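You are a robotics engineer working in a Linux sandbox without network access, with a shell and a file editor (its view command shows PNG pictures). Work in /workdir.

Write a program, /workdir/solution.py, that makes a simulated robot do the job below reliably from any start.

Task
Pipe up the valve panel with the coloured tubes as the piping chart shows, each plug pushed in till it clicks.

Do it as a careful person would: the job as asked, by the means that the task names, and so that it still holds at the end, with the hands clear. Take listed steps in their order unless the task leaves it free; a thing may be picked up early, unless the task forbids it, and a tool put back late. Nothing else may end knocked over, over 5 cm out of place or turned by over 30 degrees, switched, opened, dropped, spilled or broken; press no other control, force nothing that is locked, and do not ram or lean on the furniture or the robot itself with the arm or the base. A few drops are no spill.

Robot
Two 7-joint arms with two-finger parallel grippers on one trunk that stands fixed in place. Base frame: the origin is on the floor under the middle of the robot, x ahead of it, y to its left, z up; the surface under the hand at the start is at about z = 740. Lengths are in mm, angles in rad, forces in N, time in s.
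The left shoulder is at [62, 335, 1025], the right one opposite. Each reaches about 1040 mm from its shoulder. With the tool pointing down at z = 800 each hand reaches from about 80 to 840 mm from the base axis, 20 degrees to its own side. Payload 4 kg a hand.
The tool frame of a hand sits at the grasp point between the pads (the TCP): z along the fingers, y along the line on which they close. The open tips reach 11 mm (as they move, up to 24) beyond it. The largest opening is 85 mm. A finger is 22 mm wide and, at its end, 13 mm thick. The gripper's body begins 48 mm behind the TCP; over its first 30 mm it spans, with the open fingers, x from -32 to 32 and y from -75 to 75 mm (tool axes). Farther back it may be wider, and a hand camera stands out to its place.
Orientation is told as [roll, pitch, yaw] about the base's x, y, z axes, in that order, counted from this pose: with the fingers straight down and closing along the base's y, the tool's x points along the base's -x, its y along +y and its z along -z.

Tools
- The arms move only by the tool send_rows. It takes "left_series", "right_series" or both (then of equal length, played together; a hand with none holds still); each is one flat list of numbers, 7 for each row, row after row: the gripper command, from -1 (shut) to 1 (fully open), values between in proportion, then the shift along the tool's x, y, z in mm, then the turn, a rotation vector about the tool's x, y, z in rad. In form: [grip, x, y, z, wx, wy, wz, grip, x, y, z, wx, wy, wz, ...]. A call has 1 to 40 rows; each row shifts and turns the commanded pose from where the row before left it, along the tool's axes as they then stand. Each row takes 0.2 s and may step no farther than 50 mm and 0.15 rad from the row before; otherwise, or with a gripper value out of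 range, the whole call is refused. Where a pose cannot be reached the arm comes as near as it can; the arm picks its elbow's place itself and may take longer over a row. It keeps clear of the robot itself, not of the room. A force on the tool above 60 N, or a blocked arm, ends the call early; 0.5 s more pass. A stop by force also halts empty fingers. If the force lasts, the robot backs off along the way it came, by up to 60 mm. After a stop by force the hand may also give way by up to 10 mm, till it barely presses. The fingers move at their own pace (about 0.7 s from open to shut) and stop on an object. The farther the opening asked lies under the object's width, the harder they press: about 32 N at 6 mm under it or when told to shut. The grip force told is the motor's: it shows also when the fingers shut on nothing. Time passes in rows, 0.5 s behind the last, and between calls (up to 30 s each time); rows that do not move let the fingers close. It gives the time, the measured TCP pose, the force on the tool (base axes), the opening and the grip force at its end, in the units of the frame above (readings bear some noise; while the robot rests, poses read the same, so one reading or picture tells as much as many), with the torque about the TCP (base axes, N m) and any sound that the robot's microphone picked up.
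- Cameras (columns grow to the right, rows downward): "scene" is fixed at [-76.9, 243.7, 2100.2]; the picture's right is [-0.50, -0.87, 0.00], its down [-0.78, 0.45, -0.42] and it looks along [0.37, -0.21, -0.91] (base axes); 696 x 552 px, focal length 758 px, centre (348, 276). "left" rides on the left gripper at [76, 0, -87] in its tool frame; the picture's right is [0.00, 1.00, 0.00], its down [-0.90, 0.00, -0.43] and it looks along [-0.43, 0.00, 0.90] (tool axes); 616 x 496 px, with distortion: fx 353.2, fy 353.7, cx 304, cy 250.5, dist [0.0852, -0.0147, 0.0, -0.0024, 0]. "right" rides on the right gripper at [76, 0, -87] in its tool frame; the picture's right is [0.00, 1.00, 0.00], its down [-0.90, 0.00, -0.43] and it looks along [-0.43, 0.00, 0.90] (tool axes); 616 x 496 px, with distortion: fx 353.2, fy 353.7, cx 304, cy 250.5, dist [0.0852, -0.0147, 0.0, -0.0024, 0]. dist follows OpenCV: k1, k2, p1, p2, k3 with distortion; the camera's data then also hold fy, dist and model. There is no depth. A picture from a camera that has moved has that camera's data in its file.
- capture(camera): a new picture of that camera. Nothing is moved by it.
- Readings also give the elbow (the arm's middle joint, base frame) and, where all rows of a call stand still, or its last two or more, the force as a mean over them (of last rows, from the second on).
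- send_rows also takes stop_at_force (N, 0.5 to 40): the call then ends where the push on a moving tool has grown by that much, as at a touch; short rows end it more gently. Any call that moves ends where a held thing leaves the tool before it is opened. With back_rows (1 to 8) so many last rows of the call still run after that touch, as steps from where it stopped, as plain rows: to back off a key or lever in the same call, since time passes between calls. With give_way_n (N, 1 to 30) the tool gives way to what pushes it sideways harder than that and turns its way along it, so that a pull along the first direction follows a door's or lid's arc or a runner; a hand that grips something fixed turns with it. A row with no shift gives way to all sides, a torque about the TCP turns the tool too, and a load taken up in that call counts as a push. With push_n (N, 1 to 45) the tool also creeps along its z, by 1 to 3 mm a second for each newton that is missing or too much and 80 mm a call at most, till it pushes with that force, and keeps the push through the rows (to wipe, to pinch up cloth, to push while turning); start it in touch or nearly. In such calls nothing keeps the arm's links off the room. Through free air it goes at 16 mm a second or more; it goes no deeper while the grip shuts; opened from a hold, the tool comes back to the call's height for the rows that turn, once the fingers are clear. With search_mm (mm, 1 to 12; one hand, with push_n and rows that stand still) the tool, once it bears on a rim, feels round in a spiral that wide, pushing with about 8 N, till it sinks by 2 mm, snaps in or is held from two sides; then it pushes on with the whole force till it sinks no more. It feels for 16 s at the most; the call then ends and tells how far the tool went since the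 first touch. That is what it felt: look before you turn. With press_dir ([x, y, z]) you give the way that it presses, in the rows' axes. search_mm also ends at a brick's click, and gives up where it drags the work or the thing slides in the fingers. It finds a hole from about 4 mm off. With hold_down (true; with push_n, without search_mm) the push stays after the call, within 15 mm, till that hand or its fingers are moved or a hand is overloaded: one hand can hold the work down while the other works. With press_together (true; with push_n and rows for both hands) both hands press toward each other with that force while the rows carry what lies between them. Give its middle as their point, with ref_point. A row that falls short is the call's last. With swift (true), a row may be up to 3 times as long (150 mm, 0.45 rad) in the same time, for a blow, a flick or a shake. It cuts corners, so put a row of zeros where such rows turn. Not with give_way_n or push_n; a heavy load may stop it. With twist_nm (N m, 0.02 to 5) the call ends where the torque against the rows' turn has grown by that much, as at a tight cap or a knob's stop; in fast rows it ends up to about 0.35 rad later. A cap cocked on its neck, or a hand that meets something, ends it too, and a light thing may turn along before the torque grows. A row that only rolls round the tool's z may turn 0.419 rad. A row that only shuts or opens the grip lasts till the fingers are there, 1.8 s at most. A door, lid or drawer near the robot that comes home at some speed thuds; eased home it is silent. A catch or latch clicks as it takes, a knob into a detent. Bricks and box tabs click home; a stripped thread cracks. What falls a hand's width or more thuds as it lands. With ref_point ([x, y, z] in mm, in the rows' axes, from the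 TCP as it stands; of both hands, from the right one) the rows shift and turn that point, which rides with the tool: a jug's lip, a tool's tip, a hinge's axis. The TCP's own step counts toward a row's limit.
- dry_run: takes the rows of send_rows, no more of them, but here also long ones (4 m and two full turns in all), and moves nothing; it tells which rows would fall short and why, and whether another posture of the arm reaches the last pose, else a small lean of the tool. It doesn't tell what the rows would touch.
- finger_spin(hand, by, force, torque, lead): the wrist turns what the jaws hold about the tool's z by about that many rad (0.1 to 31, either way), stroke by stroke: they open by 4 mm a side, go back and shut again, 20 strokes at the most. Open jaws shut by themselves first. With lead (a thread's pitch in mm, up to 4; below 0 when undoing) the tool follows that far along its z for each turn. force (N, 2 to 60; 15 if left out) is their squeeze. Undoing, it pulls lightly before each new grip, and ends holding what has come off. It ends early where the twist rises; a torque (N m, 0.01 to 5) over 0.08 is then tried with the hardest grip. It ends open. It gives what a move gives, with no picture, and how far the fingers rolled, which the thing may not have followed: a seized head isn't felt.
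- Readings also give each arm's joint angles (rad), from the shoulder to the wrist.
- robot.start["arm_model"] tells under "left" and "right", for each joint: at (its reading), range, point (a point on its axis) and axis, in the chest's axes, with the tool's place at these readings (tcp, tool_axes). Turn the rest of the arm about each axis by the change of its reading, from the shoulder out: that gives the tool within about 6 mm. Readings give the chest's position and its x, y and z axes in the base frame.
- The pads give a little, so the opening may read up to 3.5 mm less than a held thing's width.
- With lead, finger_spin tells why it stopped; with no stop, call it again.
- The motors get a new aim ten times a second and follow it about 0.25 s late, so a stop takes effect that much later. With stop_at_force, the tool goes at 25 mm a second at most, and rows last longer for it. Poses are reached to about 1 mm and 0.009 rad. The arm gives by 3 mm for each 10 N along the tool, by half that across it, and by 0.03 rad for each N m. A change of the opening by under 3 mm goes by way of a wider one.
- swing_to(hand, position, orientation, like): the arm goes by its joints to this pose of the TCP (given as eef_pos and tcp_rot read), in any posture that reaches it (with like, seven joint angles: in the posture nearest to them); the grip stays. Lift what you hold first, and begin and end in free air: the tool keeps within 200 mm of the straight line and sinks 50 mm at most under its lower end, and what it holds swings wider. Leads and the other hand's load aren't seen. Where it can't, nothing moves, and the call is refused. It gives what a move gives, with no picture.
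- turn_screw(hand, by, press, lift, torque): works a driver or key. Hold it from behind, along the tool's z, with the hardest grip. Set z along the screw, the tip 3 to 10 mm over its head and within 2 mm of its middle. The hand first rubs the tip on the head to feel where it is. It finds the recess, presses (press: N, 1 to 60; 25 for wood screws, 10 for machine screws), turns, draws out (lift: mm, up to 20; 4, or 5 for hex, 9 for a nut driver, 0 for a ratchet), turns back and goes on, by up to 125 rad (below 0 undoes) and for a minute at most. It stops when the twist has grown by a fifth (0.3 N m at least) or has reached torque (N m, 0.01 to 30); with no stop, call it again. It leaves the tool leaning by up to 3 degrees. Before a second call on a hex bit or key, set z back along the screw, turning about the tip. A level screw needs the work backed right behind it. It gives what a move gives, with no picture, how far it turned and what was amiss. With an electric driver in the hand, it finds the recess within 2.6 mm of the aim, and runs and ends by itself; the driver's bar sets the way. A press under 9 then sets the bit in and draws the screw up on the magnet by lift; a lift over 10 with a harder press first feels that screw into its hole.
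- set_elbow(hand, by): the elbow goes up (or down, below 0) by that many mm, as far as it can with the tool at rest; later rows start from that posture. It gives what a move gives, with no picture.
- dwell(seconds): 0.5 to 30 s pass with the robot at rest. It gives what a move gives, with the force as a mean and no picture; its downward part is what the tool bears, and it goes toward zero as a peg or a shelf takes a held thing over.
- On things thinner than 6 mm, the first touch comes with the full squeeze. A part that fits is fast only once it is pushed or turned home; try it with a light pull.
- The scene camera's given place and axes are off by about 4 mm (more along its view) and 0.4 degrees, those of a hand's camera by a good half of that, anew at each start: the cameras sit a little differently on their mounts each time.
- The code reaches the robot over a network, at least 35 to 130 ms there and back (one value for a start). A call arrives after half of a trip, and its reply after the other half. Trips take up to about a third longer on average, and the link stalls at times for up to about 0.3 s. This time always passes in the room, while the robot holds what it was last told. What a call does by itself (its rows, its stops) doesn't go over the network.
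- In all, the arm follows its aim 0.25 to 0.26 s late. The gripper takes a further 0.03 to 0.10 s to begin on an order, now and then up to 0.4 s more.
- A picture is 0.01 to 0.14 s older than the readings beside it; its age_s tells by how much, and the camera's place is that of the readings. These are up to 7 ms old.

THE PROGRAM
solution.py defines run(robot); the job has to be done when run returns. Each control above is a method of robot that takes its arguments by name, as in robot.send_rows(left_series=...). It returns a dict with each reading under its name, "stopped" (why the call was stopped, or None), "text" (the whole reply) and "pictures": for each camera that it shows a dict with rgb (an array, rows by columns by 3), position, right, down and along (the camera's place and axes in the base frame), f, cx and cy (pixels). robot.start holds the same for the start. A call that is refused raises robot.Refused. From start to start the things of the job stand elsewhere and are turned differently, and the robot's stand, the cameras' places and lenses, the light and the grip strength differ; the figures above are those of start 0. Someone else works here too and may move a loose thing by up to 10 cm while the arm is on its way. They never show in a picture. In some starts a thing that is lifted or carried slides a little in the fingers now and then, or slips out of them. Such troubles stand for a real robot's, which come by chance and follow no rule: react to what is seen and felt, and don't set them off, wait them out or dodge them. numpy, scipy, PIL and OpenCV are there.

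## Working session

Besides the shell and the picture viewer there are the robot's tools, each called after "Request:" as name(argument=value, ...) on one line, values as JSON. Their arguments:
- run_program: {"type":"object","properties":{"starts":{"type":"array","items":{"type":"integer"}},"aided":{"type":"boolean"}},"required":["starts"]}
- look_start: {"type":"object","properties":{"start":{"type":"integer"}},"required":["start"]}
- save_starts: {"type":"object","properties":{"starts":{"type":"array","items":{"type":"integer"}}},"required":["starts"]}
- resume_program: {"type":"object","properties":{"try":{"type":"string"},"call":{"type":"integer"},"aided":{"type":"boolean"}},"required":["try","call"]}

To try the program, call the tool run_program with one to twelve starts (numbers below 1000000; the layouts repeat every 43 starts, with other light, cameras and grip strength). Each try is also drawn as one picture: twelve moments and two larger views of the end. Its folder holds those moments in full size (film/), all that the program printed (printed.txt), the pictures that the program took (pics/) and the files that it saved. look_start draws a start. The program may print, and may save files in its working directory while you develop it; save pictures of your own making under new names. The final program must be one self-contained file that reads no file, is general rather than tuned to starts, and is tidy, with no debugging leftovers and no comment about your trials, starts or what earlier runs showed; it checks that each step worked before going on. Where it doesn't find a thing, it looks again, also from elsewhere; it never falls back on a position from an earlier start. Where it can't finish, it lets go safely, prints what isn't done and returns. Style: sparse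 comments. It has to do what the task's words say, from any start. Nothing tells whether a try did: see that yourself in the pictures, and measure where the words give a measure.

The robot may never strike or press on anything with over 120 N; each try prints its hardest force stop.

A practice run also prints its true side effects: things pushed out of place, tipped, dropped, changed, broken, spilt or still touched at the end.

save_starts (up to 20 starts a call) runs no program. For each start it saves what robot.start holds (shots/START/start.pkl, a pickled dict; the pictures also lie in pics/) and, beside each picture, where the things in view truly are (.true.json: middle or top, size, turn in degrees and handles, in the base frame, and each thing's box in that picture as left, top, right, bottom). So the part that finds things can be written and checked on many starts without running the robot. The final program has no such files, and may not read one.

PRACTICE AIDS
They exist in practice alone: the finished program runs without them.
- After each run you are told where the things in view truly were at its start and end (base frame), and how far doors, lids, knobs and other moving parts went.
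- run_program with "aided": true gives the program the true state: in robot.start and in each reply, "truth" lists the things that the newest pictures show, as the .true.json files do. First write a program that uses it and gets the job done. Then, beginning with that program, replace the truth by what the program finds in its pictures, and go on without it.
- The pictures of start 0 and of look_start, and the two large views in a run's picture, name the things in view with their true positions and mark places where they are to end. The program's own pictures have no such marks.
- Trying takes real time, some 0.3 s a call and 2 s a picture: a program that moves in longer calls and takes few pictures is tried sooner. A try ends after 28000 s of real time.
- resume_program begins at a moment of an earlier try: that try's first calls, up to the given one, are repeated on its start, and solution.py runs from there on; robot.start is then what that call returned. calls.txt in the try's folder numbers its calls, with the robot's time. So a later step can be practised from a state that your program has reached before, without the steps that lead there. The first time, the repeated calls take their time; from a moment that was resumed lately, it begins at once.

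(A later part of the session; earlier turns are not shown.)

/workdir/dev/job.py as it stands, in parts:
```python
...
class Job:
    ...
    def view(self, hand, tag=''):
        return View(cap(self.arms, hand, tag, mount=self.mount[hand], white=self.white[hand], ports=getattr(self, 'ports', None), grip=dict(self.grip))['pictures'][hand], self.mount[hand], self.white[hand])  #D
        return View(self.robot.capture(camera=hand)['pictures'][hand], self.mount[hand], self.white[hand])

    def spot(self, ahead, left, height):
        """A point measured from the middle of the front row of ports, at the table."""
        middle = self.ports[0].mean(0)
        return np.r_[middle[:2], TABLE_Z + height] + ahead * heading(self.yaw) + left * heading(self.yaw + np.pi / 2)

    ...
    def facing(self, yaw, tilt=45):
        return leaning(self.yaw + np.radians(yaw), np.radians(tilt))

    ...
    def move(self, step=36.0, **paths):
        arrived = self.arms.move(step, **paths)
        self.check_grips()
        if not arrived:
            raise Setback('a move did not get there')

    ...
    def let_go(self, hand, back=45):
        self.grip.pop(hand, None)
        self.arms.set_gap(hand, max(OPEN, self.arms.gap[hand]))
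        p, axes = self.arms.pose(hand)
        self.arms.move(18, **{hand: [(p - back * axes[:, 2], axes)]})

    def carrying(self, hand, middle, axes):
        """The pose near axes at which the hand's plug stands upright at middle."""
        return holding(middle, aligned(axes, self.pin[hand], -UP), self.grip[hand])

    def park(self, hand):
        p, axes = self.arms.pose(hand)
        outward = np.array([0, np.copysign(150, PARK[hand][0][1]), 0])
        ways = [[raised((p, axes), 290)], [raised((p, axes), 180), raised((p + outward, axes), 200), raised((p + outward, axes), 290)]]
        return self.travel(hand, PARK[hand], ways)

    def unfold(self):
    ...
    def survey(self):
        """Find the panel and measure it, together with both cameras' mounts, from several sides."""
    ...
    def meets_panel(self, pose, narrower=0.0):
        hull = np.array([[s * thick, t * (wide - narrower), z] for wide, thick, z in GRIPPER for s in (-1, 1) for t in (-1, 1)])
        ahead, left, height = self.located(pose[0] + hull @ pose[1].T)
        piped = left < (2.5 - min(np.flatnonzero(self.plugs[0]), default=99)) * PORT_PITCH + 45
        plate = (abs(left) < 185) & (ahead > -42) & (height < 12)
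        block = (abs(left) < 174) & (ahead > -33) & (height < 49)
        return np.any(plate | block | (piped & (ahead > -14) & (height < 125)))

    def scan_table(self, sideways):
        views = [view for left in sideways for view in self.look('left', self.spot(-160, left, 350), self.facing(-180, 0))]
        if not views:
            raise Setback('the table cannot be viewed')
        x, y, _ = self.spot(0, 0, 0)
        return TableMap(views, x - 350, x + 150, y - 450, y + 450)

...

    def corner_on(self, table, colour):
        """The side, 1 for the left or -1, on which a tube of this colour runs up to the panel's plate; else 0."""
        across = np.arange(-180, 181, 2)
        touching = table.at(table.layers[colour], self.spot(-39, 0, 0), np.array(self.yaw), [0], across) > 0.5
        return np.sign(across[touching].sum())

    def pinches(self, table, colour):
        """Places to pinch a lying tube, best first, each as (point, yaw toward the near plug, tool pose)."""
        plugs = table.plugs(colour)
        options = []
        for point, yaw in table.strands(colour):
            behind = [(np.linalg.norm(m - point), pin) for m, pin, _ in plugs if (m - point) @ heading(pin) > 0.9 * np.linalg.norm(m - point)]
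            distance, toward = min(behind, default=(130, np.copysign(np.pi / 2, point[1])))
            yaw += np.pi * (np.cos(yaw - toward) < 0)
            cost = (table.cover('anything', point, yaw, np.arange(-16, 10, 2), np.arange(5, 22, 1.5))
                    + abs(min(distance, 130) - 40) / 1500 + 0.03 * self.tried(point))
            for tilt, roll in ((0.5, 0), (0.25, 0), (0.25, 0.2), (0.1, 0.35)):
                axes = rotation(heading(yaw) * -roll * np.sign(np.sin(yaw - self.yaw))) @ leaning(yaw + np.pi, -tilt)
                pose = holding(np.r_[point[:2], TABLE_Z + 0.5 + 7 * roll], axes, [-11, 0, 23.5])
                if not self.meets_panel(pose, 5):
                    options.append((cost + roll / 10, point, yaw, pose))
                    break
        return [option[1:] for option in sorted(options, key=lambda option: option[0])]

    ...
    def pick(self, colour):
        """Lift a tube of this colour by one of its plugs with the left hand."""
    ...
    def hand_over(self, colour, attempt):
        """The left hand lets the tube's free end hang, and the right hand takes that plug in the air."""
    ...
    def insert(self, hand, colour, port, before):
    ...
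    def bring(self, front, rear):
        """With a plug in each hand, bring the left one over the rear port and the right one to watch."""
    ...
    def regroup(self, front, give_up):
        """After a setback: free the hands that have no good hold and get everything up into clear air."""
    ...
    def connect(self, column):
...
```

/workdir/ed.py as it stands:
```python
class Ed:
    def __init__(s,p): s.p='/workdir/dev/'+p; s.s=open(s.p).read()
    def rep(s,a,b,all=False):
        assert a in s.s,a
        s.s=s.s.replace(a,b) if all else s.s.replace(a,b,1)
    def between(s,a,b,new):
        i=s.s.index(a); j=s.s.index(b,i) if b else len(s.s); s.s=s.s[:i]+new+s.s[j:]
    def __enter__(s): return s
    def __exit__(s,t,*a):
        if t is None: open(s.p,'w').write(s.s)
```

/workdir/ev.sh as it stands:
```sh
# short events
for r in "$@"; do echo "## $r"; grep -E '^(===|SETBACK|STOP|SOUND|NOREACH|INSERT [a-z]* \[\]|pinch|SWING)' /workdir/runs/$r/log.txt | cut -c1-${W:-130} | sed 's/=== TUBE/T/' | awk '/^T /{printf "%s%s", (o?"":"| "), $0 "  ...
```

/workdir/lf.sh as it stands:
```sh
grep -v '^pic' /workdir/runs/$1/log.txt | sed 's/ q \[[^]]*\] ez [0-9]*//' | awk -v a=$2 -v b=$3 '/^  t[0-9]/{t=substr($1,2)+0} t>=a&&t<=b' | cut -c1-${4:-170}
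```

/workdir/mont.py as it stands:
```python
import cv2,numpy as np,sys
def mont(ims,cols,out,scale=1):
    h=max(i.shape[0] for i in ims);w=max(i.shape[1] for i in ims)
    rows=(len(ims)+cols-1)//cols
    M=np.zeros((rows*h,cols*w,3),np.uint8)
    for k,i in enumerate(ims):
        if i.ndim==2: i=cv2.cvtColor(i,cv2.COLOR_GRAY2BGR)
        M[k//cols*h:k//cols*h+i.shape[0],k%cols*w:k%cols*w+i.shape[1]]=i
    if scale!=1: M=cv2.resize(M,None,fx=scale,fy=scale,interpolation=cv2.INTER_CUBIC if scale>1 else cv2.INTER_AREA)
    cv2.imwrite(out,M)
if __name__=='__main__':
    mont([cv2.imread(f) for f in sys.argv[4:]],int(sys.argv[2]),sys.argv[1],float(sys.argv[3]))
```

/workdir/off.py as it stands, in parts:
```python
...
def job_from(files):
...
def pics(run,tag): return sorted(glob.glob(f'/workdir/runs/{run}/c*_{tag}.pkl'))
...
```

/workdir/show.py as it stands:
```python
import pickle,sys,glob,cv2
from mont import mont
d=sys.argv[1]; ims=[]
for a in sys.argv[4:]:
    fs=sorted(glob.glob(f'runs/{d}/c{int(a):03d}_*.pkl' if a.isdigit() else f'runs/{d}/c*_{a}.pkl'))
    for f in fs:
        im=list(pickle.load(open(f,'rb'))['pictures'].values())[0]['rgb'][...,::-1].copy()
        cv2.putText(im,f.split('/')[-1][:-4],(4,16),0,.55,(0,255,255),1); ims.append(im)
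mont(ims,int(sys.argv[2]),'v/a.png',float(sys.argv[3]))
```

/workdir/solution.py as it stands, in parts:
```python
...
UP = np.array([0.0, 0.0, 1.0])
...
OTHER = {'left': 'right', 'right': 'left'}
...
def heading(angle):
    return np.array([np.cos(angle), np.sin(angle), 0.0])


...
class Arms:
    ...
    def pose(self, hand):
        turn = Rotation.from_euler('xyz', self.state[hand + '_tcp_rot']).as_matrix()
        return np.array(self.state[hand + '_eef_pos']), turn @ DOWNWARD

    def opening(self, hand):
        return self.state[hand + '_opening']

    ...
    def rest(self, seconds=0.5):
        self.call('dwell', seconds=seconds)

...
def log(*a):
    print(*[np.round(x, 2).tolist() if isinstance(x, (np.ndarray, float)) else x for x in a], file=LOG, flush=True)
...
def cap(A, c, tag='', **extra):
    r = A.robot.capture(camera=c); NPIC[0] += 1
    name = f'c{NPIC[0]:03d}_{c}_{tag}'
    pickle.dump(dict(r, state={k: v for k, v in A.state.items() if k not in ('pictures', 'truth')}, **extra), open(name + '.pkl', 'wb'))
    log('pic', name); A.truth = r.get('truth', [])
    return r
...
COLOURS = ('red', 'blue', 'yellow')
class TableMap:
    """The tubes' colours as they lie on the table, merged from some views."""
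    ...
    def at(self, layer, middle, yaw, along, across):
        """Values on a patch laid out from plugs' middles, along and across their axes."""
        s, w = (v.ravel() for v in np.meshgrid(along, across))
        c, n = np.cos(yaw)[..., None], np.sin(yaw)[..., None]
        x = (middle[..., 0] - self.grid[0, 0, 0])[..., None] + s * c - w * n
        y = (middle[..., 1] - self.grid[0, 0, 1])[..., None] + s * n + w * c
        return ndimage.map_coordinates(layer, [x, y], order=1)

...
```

View /workdir/v/a.png

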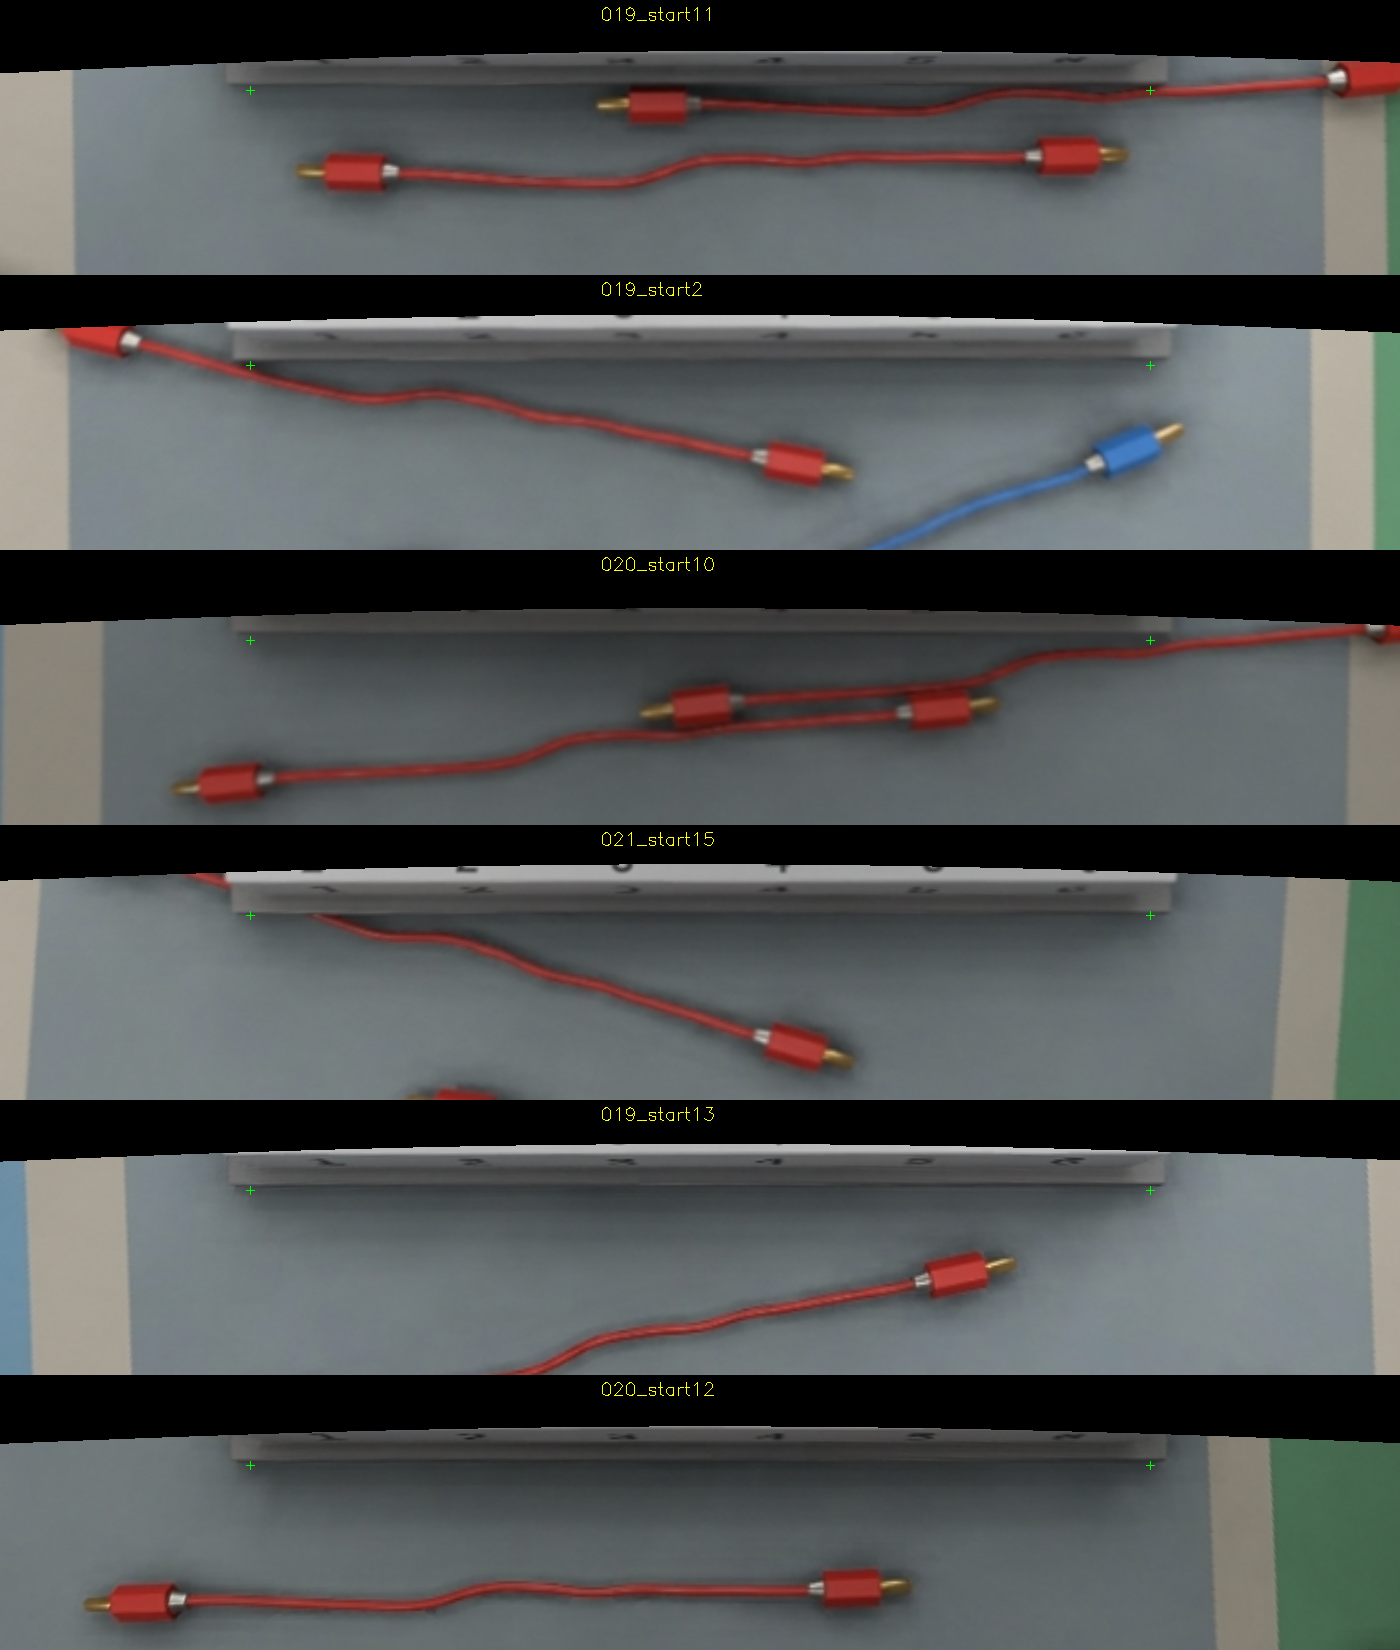

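```bash
cd /workdir; cat > /tmp/e.py <<'EOF'
import sys; sys.path.insert(0,'/workdir')
from ed import Ed
with Ed('job.py') as e:
    e.between("    def corner_on(self","    def pinches(self",'''    def corner_on(self, table, colour):
        """The side, 1 for the left or -1, on which a tube of this colour runs under the panel's corner; else 0."""
        def shows(ahead, left):
            return table.at(table.layers[colour], self.spot(0, 0, 0), np.array(self.yaw), ahead, left).max() > 0.4

        return next((side for side in (1, -1) if shows([-38, -36], side * np.arange(60, 184))
                     and not shows(np.arange(-50, -30), [side * 183])), 0)

''')
    e.rep("self.spot(-160, left, 350)","self.spot(-148, left, 350)")
    e.rep("plate = (abs(left) < 185) & (ahead > -42)","plate = (abs(left) < 190) & (ahead > -42)")
EOF
python3 /tmp/e.py; sh build.sh
cat > /tmp/t.py <<'EOF'
import sys; sys.path.insert(0,'/workdir')
from off import *
for run in ['019_start11','019_start2','020_start10','021_start15','019_start13','020_start12']:
    f=pics(run,'t')[0]; J,rs=job_from([f]); x,y,_=J.spot(0,0,0); T=TableMap([J.view('left')],x-350,x+150,y-450,y+450)
    print(run,[J.corner_on(T,c) for c in COLOURS],flush=True)
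EOF
python3 /tmp/t.py
cat > dev/kink.py <<'EOF'

def run(robot):
    job = Job(robot); arms = job.arms
    job.unfold(); job.survey()
    job.seated, job.fumbled = False, None
    rng = np.random.default_rng(int(job.panel[0]))
    front, rear = job.ports[0, 2], job.ports[1, 2]
    colour = 'red'
    if abs(job.panel[0] - 553.3) < 2 and abs(job.panel[1] - 29.5) < 2:
        job.connect(5)
    for cycle in range(8):
        log('=== TUBE', cycle, colour, 't%.0f' % arms.state['clock'])
        if arms.state['clock'] > 1000: break
        try:
            if 'left' not in job.grip: job.pick(colour)
            job.hand_over(colour, 0)
            job.bring(front, rear)
            arms.rest(); before = job.view('right', 'b')
            job.move(25, left=[job.carrying('left', rear + 80 * UP, job.facing(-80))])
            job.move(25, right=[job.carrying('right', front + 80 * UP - 20 * heading(job.yaw), job.facing(0))])
            T = [t for t in cap(arms, 'left', 'k')['truth'] if 'plug' in t['name']]
            p, axes = arms.pose('right'); t = min(T, key=lambda t: np.linalg.norm(t['centre'] - p))
            log('SOUND HELD', (np.array(t['centre']) - p) @ axes, 'tilt', t.get('tilt'), arms.opening('right'))
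            arms.rest(3)
            # twist, then let the right end hang again
            job.move(25, left=[job.carrying('left', front + 250 * UP - 60 * heading(job.yaw), job.facing(-80))],
                     right=[job.carrying('right', front + 200 * UP - 160 * heading(job.yaw) + rng.uniform(-90, 60) * heading(job.yaw + np.pi / 2), job.facing(rng.uniform(-40, 10)))])
            job.let_go('right', 70)
            job.park('right')
        except (Setback, robot.Refused) as setback:
            log('SETBACK t%.0f' % arms.state['clock'], setback, [arms.opening(h) for h in OTHER])
            cap(arms, 'scene', 'x')
            job.regroup(front, False)
EOF
cat dev/kink.py >> solution.py; sed -i 's/|NOREACH|/|TURN|GRASP|/' ev.sh
```

```text
019_start11 [0, 0, 0]
019_start2 [0, 0, 0]
020_start10 [0, 0, 0]
021_start15 [1, 0, 0]
019_start13 [0, 0, 0]
020_start12 [0, 0, 0]
```

Request:
run_program(starts=[15,16], aided=true)

```text
start 15: the program ran to its end; ended at 572 s after 477 calls; force stops 0; side effects: none; picture: runs/023_start15/film.png
truly, at the start (base frame, mm): yellow tube middle [274.0, 11.0, 743.0]; yellow plug middle [259.0, 154.0, 746.0], turned -102.0 degrees; yellow plug middle [288.0, -132.0, 746.0], turned -115.0 degrees; yellow tube middle [292.0, 132.0, 743.0]; yellow plug middle [294.0, 275.0, 746.0], turned -109.0 degrees; yellow plug middle [289.0, -12.0, 746.0], turned -122.0 degrees; blue tube middle [319.0, -65.0, 743.0]; blue plug middle [327.0, 78.0, 746.0], turned -132.0 degrees; blue plug middle [311.0, -209.0, 746.0], turned -70.0 degrees; blue tube middle [355.0, 78.0, 743.0]; blue plug middle [346.0, 221.0, 746.0], turned -126.0 degrees; blue plug middle [364.0, -65.0, 746.0], turned -63.0 degrees;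 red tube middle [378.0, -28.0, 743.0]; red plug middle [388.0, 115.0, 746.0], turned -106.0 degrees; red plug middle [367.0, -171.0, 746.0], turned -126.0 degrees; red tube middle [452.0, 120.0, 744.0]
truly, at the end (base frame, mm): yellow tube middle [274.0, 11.0, 743.0]; yellow plug middle [259.0, 154.0, 746.0], turned -101.0 degrees; yellow plug middle [288.0, -132.0, 746.0], turned -116.0 degrees; yellow tube middle [291.0, 132.0, 743.0]; yellow plug middle [294.0, 275.0, 746.0], turned -118.0 degrees; yellow plug middle [289.0, -12.0, 746.0], turned -141.0 degrees; blue tube middle [309.0, -65.0, 743.0]; blue plug middle [299.0, 78.0, 746.0], turned 176.0 degrees; blue plug middle [311.0, -208.0, 746.0], turned 86.0 degrees; blue tube middle [336.0, 133.0, 743.0]; blue plug middle [347.0, 276.0, 746.0], turned -114.0 degrees; blue plug middle [336.0, -11.0, 746.0], turned -46.0 degrees; red tube middle [560.0, -125.0, 827.0]; red plug middle [589.0, -80.0, 793.0], turned -68.0 degrees; red plug middle [498.0, -100.0, 794.0], turned -96.0 degrees; red tube middle [414.0, 123.0, 744.0]

start 16: the program ran to its end; ended at 472 s after 444 calls; force stops 0; side effects: tube red a is still touched; picture: runs/023_start16/film.png
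truly, at the start (base frame, mm): yellow tube middle [373.0, -84.0, 743.0]; yellow plug middle [365.0, 59.0, 746.0], turned -86.0 degrees; yellow plug middle [381.0, -228.0, 746.0], turned -134.0 degrees; yellow tube middle [382.0, -5.0, 743.0]; yellow plug middle [367.0, 138.0, 746.0], turned -43.0 degrees; yellow plug middle [398.0, -147.0, 746.0], turned -129.0 degrees; blue tube middle [535.0, -119.0, 743.0]; blue plug middle [543.0, 24.0, 746.0], turned -91.0 degrees; blue plug middle [526.0, -262.0, 746.0], turned -135.0 degrees; blue tube middle [435.0, 24.0, 743.0]; blue plug middle [412.0, 166.0, 746.0], turned -175.0 degrees; blue plug middle [458.0, -117.0, 746.0], turned -45.0 degrees; red tube middle [445.0, -90.0, 744.0]; red plug middle [458.0, 51.0, 747.0], turned -104.0 degrees; red plug middle [454.0, -234.0, 746.0], turned 149.0 degrees; red tube middle [524.0, -27.0, 745.0]
truly, at the end (base frame, mm): yellow tube middle [373.0, -84.0, 743.0]; yellow plug middle [365.0, 59.0, 746.0], turned -86.0 degrees; yellow plug middle [381.0, -228.0, 746.0], turned -134.0 degrees; yellow tube middle [382.0, -5.0, 743.0]; yellow plug middle [367.0, 138.0, 746.0], turned -43.0 degrees; yellow plug middle [398.0, -147.0, 746.0], turned -129.0 degrees; blue tube middle [533.0, -118.0, 743.0]; blue plug middle [543.0, 25.0, 746.0], turned -4.0 degrees; blue plug middle [526.0, -262.0, 746.0], turned -29.0 degrees; blue tube middle [435.0, 24.0, 743.0]; blue plug middle [412.0, 166.0, 746.0], turned -175.0 degrees; blue plug middle [458.0, -117.0, 746.0], turned -45.0 degrees; red tube middle [445.0, -90.0, 744.0]; red plug middle [458.0, 51.0, 747.0], turned -104.0 degrees; red plug middle [454.0, -234.0, 746.0], turned 149.0 degrees; red tube middle [492.0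, 73.0, 981.0]
```

```bash
cd /workdir; W=190 sh ev.sh 023_start15 023_start16; grep FOLLOW runs/023_start1*/log.txt
```

```text
## 023_start15
SOUND CORNER 1 [0.6, 0.3, 0.0]
GRASP tilt 2 twist 0 off 2
| T 0 red t206 | 
pinch [473.56, 222.78, 746.5] 3.4 shift [-72.79, -1.2, 0.0]
SETBACK t265 the fingers came down on something [24.1, 23.8]
| T 1 red t278 | 
SETBACK t297 the fingers came down on something [24.1, 23.8]
| T 2 red t310 | 
SETBACK t339 the fingers came down on something [24.1, 23.8]
| T 3 red t352 | 
SETBACK t379 the fingers came down on something [24.1, 23.8]
| T 4 red t393 | 
SETBACK t420 the fingers came down on something [13.9, 23.8]
| T 5 red t433 | 
SETBACK t460 the fingers came down on something [13.9, 23.8]
| T 6 red t477 | 
SETBACK t505 the fingers came down on something [30.2, 23.8]
| T 7 red t527 | 
SETBACK t555 the fingers came down on something [13.7, 23.8]

## 023_start16
| T 0 red t73 | 
GRASP tilt 2 twist 0 off 2
SOUND HELD [126.4, 21.17, 76.26] tilt 90 14.0
| T 1 red t157 | 
TURN tilt 26 az -1 yaw -80 {-75: np.float64(0.5), -50: np.float64(0.5), -25: np.float64(0.7), 0: np.float64(0.9), 25: np.float64(0.7)}
TURN tilt 26 az -50 yaw -130 {-25: np.float64(0.5), 0: np.float64(0.5), 25: np.float64(0.7), 50: np.float64(0.9), 75: np.float64(0.7)}
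GRASP tilt 27 twist 26 off 1
SOUND HELD [127.12, 21.42, 75.45] tilt 90 12.9
| T 2 red t231 | 
TURN tilt 28 az 1 yaw -80 {-75: np.float64(0.5), -50: np.float64(0.5), -25: np.float64(0.7), 0: np.float64(1.1), 25: np.float64(0.7)}
TURN tilt 26 az -52 yaw -130 {-25: np.float64(0.5), 0: np.float64(0.5), 25: np.float64(0.7), 50: np.float64(0.9), 75: np.float64(0.7)}
GRASP tilt 28 twist 27 off 1
SOUND HELD [126.85, 20.59, 76.28] tilt 90 13.7
| T 3 red t299 | 
TURN tilt 29 az 0 yaw -80 {-75: np.float64(0.5), -50: np.float64(0.6), -25: np.float64(0.7), 0: np.float64(1.2), 25: np.float64(0.7)}
SETBACK t308 a move did not get there [14.3, 84.8]
| T 4 red t318 | 
TURN tilt 28 az 2 yaw -80 {-75: np.float64(0.5), -50: np.float64(0.5), -25: np.float64(0.7), 0: np.float64(0.9), 25: np.float64(0.7)}
TURN tilt 27 az -50 yaw -130 {-25: np.float64(0.5), 0: np.float64(0.5), 25: np.float64(0.7), 50: np.float64(0.9), 75: np.float64(0.7)}
GRASP tilt 28 twist 27 off 1
SOUND HELD [7.11, 0.75, 26.58] tilt 5 12.9
| T 5 red t379 | 
TURN tilt 34 az 18 yaw -80 {-75: np.float64(0.6), -50: np.float64(0.8), -25: np.float64(1.2), 0: np.float64(1.0), 25: np.float64(0.8)}
GRASP tilt 28 twist 53 off 1
SOUND HELD [3.59, 1.06, 27.09] tilt 1 14.9
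| T 6 red t436 | 
TURN tilt 33 az -10 yaw -80 {-75: np.float64(0.6), -50: np.float64(0.6), -25: np.float64(0.8), 0: np.float64(1.2), 25: np.float64(1.2)}
SETBACK t445 a move did not get there [13.4, 85.5]
| T 7 red t455 | 
TURN tilt 36 az -9 yaw -80 {-75: np.float64(0.6), -50: np.float64(0.7), -25: np.float64(1.0), 0: np.float64(1.2), 25: np.float64(1.2)}
SETBACK t462 a move did not get there [13.4, 85.5]

runs/023_start15/log.txt:FOLLOW 12 12 [None, None, None, None, None, None, None, None, None, None, None, None]
```

```bash
cd /workdir; grep NOREACH runs/023_start16/log.txt | grep left | cut -c1-220; sh lf.sh 023_start15 206 340 140
```

```text
NOREACH left [553.0, 71.0, 1061.0] [-154.0, 33.0] left hand would fall short: row 7, 8 (row 7: joint 6 at its end (1 is at the shoulder); short by 4.0 mm and 0.07 rad; no clear posture reaches the las
NOREACH left [543.0, 46.0, 1052.0] [-155.0, 33.0] left hand would fall short: row 8 (row 8: joint 6 at its end (1 is at the shoulder); short by 5.0 mm and 0.07 rad; no clear posture reaches the last p
NOREACH left [546.0, 62.0, 1055.0] [-155.0, 33.0] left hand would fall short: row 8 (row 8: joint 6 at its end (1 is at the shoulder); short by 5.0 mm and 0.07 rad; no clear posture reaches the last p
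  t206.5 r [501.0, -419.3, 1081.0] [-20, 25] F [-0.5, -0.6, 0.2] o 23.8
=== TUBE 0 red t206
  t211.9 l [360.2, 15.9, 1089.8] [-176, 0] F [0.5, -0.3, 0.0] o 23.4
  t213.0 l [360.4, 15.9, 1089.6] [-176, 0] F [-0.13, 0.05, 0.07] o 23.4
plugs [inf, 0.0, 421, -20, 260]
  t216.3 l [350.5, 145.9, 1092.8] [-176, 0] F [-0.7, -0.2, 0.1] o 23.4
  t217.4 l [350.6, 145.8, 1092.6] [-176, 0] F [-0.02, -0.18, 0.09] o 23.4
  t220.7 l [369.5, -111.9, 1088.2] [-176, 0] F [-0.2, -0.5, 0.5] o 23.4
  t221.8 l [368.3, -113.7, 1088.6] [-176, 0] F [-0.1, -0.09, -0.03] o 23.4
plugs [inf, 0.0, 423, -19, 260] [inf, 0.0, 482, 262, 80]
  t227.3 l [463.9, 185.5, 837.1] [-105, -15] F [0.8, 0.2, -0.4] o 13.6
  t228.4 l [464.0, 185.2, 837.5] [-105, -15] F [-0.1, 0.23, 0.02] o 13.6
  t231.0 l [475.4, 227.1, 779.4] [-105, -14] F [-0.1, -1.0, 0.5] o 13.6
  t232.9 l [474.3, 229.1, 765.7] [-105, -14] F [0.2, 0.1, 1.0] o 13.6 stopped in row 6 (left hand): the force on the tool changed by as much
touch -0.29
  t233.7 l [474.6, 227.5, 768.2] [-105, -14] F [0.4, 0.6, -0.6] o 13.6
  t234.9 l [476.0, 226.2, 769.3] [-105, -14] F [-0.42, -1.07, 2.77] o 3.4
pinch [473.56, 222.78, 746.5] 3.4 shift [-72.79, -1.2, 0.0]
  t238.4 l [400.7, 229.3, 770.5] [-105, -14] F [-1.7, 2.8, 1.7] o 3.4
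  t239.4 l [400.2, 228.3, 770.7] [-105, -14] F [-1.59, 2.66, 1.03] o 13.9
  t242.6 l [388.7, 182.5, 941.6] [-105, -14] F [0.1, -0.6, 1.2] o 14.1
  t246.7 l [352.4, 145.5, 1089.0] [-176, 0] F [-0.3, -0.1, 0.5] o 14.1
  t247.8 l [352.5, 145.5, 1089.0] [-176, 0] F [0.01, -0.2, 0.19] o 14.1
  t251.2 l [369.0, -112.5, 1089.0] [-176, 0] F [-0.4, -0.6, 1.8] o 14.1
  t252.3 l [368.9, -112.2, 1089.1] [-176, 0] F [-0.01, 0.26, -0.11] o 14.1
plugs [0.0, 0.0, 408, 263, 80] [inf, 0.0, 425, -17, 272]
  t258.2 l [393.9, 198.5, 836.3] [-100, -45] F [-0.6, 0.5, 0.3] o 24.1
  t259.3 l [393.7, 198.3, 836.5] [-100, -45] F [0.27, 0.31, -0.02] o 24.1
close [408.32, 262.79, 746.5] 80.1 [0.93, 0.67] cost 0.0 TRUE [-61.3, 13.2, -0.5] tilt 90
  t261.6 l [405.7, 243.6, 777.5] [-100, -45] F [0.1, 0.3, 0.2] o 24.1
  t262.8 l [405.8, 243.3, 776.1] [-100, -45] F [-0.5, -0.1, 0.1] o 24.1 stopped in row 3 (left hand): the force on the tool changed by as mu
touch 11.29
  t263.8 l [405.8, 243.3, 776.1] [-100, -45] F [-0.6, 0.7, 1.3] o 24.1 stopped in row 2 (left hand): the force on the tool changed by as muc
touch 11.29
  t264.8 l [405.8, 243.3, 776.1] [-100, -45] F [-0.4, 0.4, 1.3] o 24.1 stopped in row 2 (left hand): the force on the tool changed by as muc
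touch 11.29
SETBACK t265 the fingers came down on something [24.1, 23.8]
  t265.7 l [405.9, 243.2, 776.2] [-100, -45] F [-0.4, 1.02, 0.68] o 24.1
  t267.8 l [400.1, 213.4, 806.8] [-100, -45] F [0.0, 1.2, 0.2] o 24.1
  t268.6 r [501.1, -418.5, 1082.7] [-20, 25] F [0.15, 0.57, -0.09] o 23.8
  t270.7 r [482.6, -413.4, 1122.8] [-20, 25] F [-0.3, 0.4, -0.7] o 23.8
  t276.4 l [478.5, 328.8, 1080.4] [-80, 45] F [0.5, 0.0, 1.0] o 24.1
  t278.4 r [499.8, -419.4, 1078.6] [-20, 25] F [0.0, 0.3, -0.5] o 23.8
=== TUBE 1 red t278
  t283.0 l [360.1, 15.6, 1090.8] [-176, 0] F [0.1, 0.3, 0.5] o 24.1
  t284.1 l [360.2, 15.9, 1090.8] [-176, 0] F [0.02, -0.01, 0.08] o 24.1
plugs [0.03, 0.0, 407, 266, 80] [inf, 0.0, 426, -19, 272]
  t289.7 l [397.8, 202.6, 834.6] [-100, -45] F [0.4, 0.4, 0.0] o 24.1
  t290.8 l [397.8, 202.4, 835.0] [-100, -45] F [-0.13, -0.04, 0.24] o 24.1
close [407.44, 263.03, 746.5] 80.22 [0.93, 0.67] cost 0.0 TRUE [-60.4, 13.0, -0.5] tilt 90
  t293.1 l [403.2, 244.7, 776.9] [-100, -45] F [-0.9, 0.5, 0.1] o 24.1
  t294.4 l [404.1, 244.4, 773.9] [-100, -45] F [-0.7, 0.4, -0.3] o 24.1 stopped in row 3 (left hand): the force on the tool changed by as mu
touch 9.09
  t295.5 l [403.5, 244.1, 774.6] [-100, -45] F [-0.6, 1.3, 0.9] o 24.1 stopped in row 3 (left hand): the force on the tool changed by as muc
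touch 9.79
  t296.6 l [403.2, 244.2, 774.3] [-100, -45] F [-0.2, 1.2, 2.4] o 24.1 stopped in row 2 (left hand): the force on the tool changed by as muc
touch 9.49
SETBACK t297 the fingers came down on something [24.1, 23.8]
  t297.6 l [403.2, 244.2, 774.3] [-100, -45] F [0.03, 0.99, 1.5] o 24.1
  t299.7 l [399.2, 212.7, 806.4] [-100, -45] F [0.1, 0.3, 0.2] o 24.1
  t300.5 r [499.8, -419.4, 1078.8] [-20, 25] F [0.38, 0.33, 0.29] o 23.8
  t302.6 r [482.8, -411.5, 1121.0] [-20, 25] F [0.3, -0.4, -0.3] o 23.8
  t308.2 l [480.5, 328.2, 1079.7] [-80, 45] F [0.1, -0.4, 0.4] o 24.1
  t310.3 r [498.5, -419.9, 1078.3] [-20, 25] F [-0.4, -0.1, -0.3] o 23.8
=== TUBE 2 red t310
  t314.9 l [358.1, 16.7, 1091.7] [-176, 0] F [-0.3, 0.0, -0.5] o 24.1
  t316.0 l [358.4, 17.1, 1091.6] [-176, 0] F [0.13, 0.02, 0.14] o 24.1
plugs [0.06, 0.0, 407, 266, 80] [inf, 0.0, 425, -18, 272]
  t319.7 l [351.1, 147.4, 1089.2] [-176, 0] F [0.4, 0.0, 0.3] o 24.1
  t320.8 l [351.2, 147.0, 1089.1] [-176, 0] F [0.01, 0.03, -0.01] o 24.1
  t324.2 l [369.2, -113.6, 1089.1] [-176, 0] F [0.5, -1.1, -0.5] o 24.1
  t325.2 l [369.1, -113.3, 1089.4] [-176, 0] F [0.24, 0.21, 0.1] o 24.1
plugs [0.06, 0.0, 407, 263, 80] [inf, 0.0, 425, -18, 272]
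  t331.9 l [396.4, 198.4, 835.9] [-100, -45] F [-0.8, -0.8, 0.8] o 24.1
  t333.1 l [396.4, 198.3, 836.3] [-100, -45] F [-0.03, 0.17, 0.2] o 24.1
close [406.4, 263.73, 746.5] 80.04 [0.93, 0.68] cost 0.0 TRUE [-59.4, 12.3, -0.5] tilt 90
  t335.4 l [401.5, 245.8, 780.0] [-100, -45] F [0.8, 0.8, 0.0] o 24.1
  t336.7 l [401.4, 244.6, 774.7] [-100, -45] F [0.3, 1.9, 1.1] o 24.1 stopped in row 4 (left hand): the force on the tool changed by as much
touch 9.89
  t337.8 l [401.1, 244.8, 774.4] [-100, -45] F [-0.8, 1.0, 0.7] o 24.1 stopped in row 2 (left hand): the force on the tool changed by as muc
touch 9.59
  t338.9 l [401.1, 245.0, 774.2] [-100, -45] F [-0.4, 0.8, 1.3] o 24.1 stopped in row 2 (left hand): the force on the tool changed by as muc
touch 9.39
SETBACK t339 the fingers came down on something [24.1, 23.8]
  t339.8 l [401.1, 245.0, 774.2] [-100, -45] F [-0.31, 0.77, 1.19] o 24.1
```

```bash
cd /workdir; grep -n '^pic' runs/023_start15/log.txt | awk '{print $2}' | sed -n 28,45p | tr '\n' ' '; python3 - <<'EOF'
import subprocess,glob
fs=sorted(glob.glob('/workdir/runs/023_start15/c*_p.pkl')); xs=sorted(glob.glob('/workdir/runs/023_start15/c*_x.pkl'))
n=[f.split('/')[-1][1:4] for f in fs[1:4]]+[str(int(fs[2].split('/')[-1][1:4])-2)]+[xs[0].split('/')[-1][1:4]]+[fs[-1].split('/')[-1][1:4]]
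print(n); subprocess.run(['python3','show.py','023_start15','3','0.85']+n)
EOF
```

```text
c028_left_s c029_left_s c030_left_p c031_left_s c032_left_s c033_left_p c034_scene_x c035_left_s c036_left_p c037_scene_x c038_left_s c039_left_s c040_left_s c041_left_p c042_scene_x c043_left_s c044_left_s c045_left_s ['030', '033', '036', '31', '034', '066']
```

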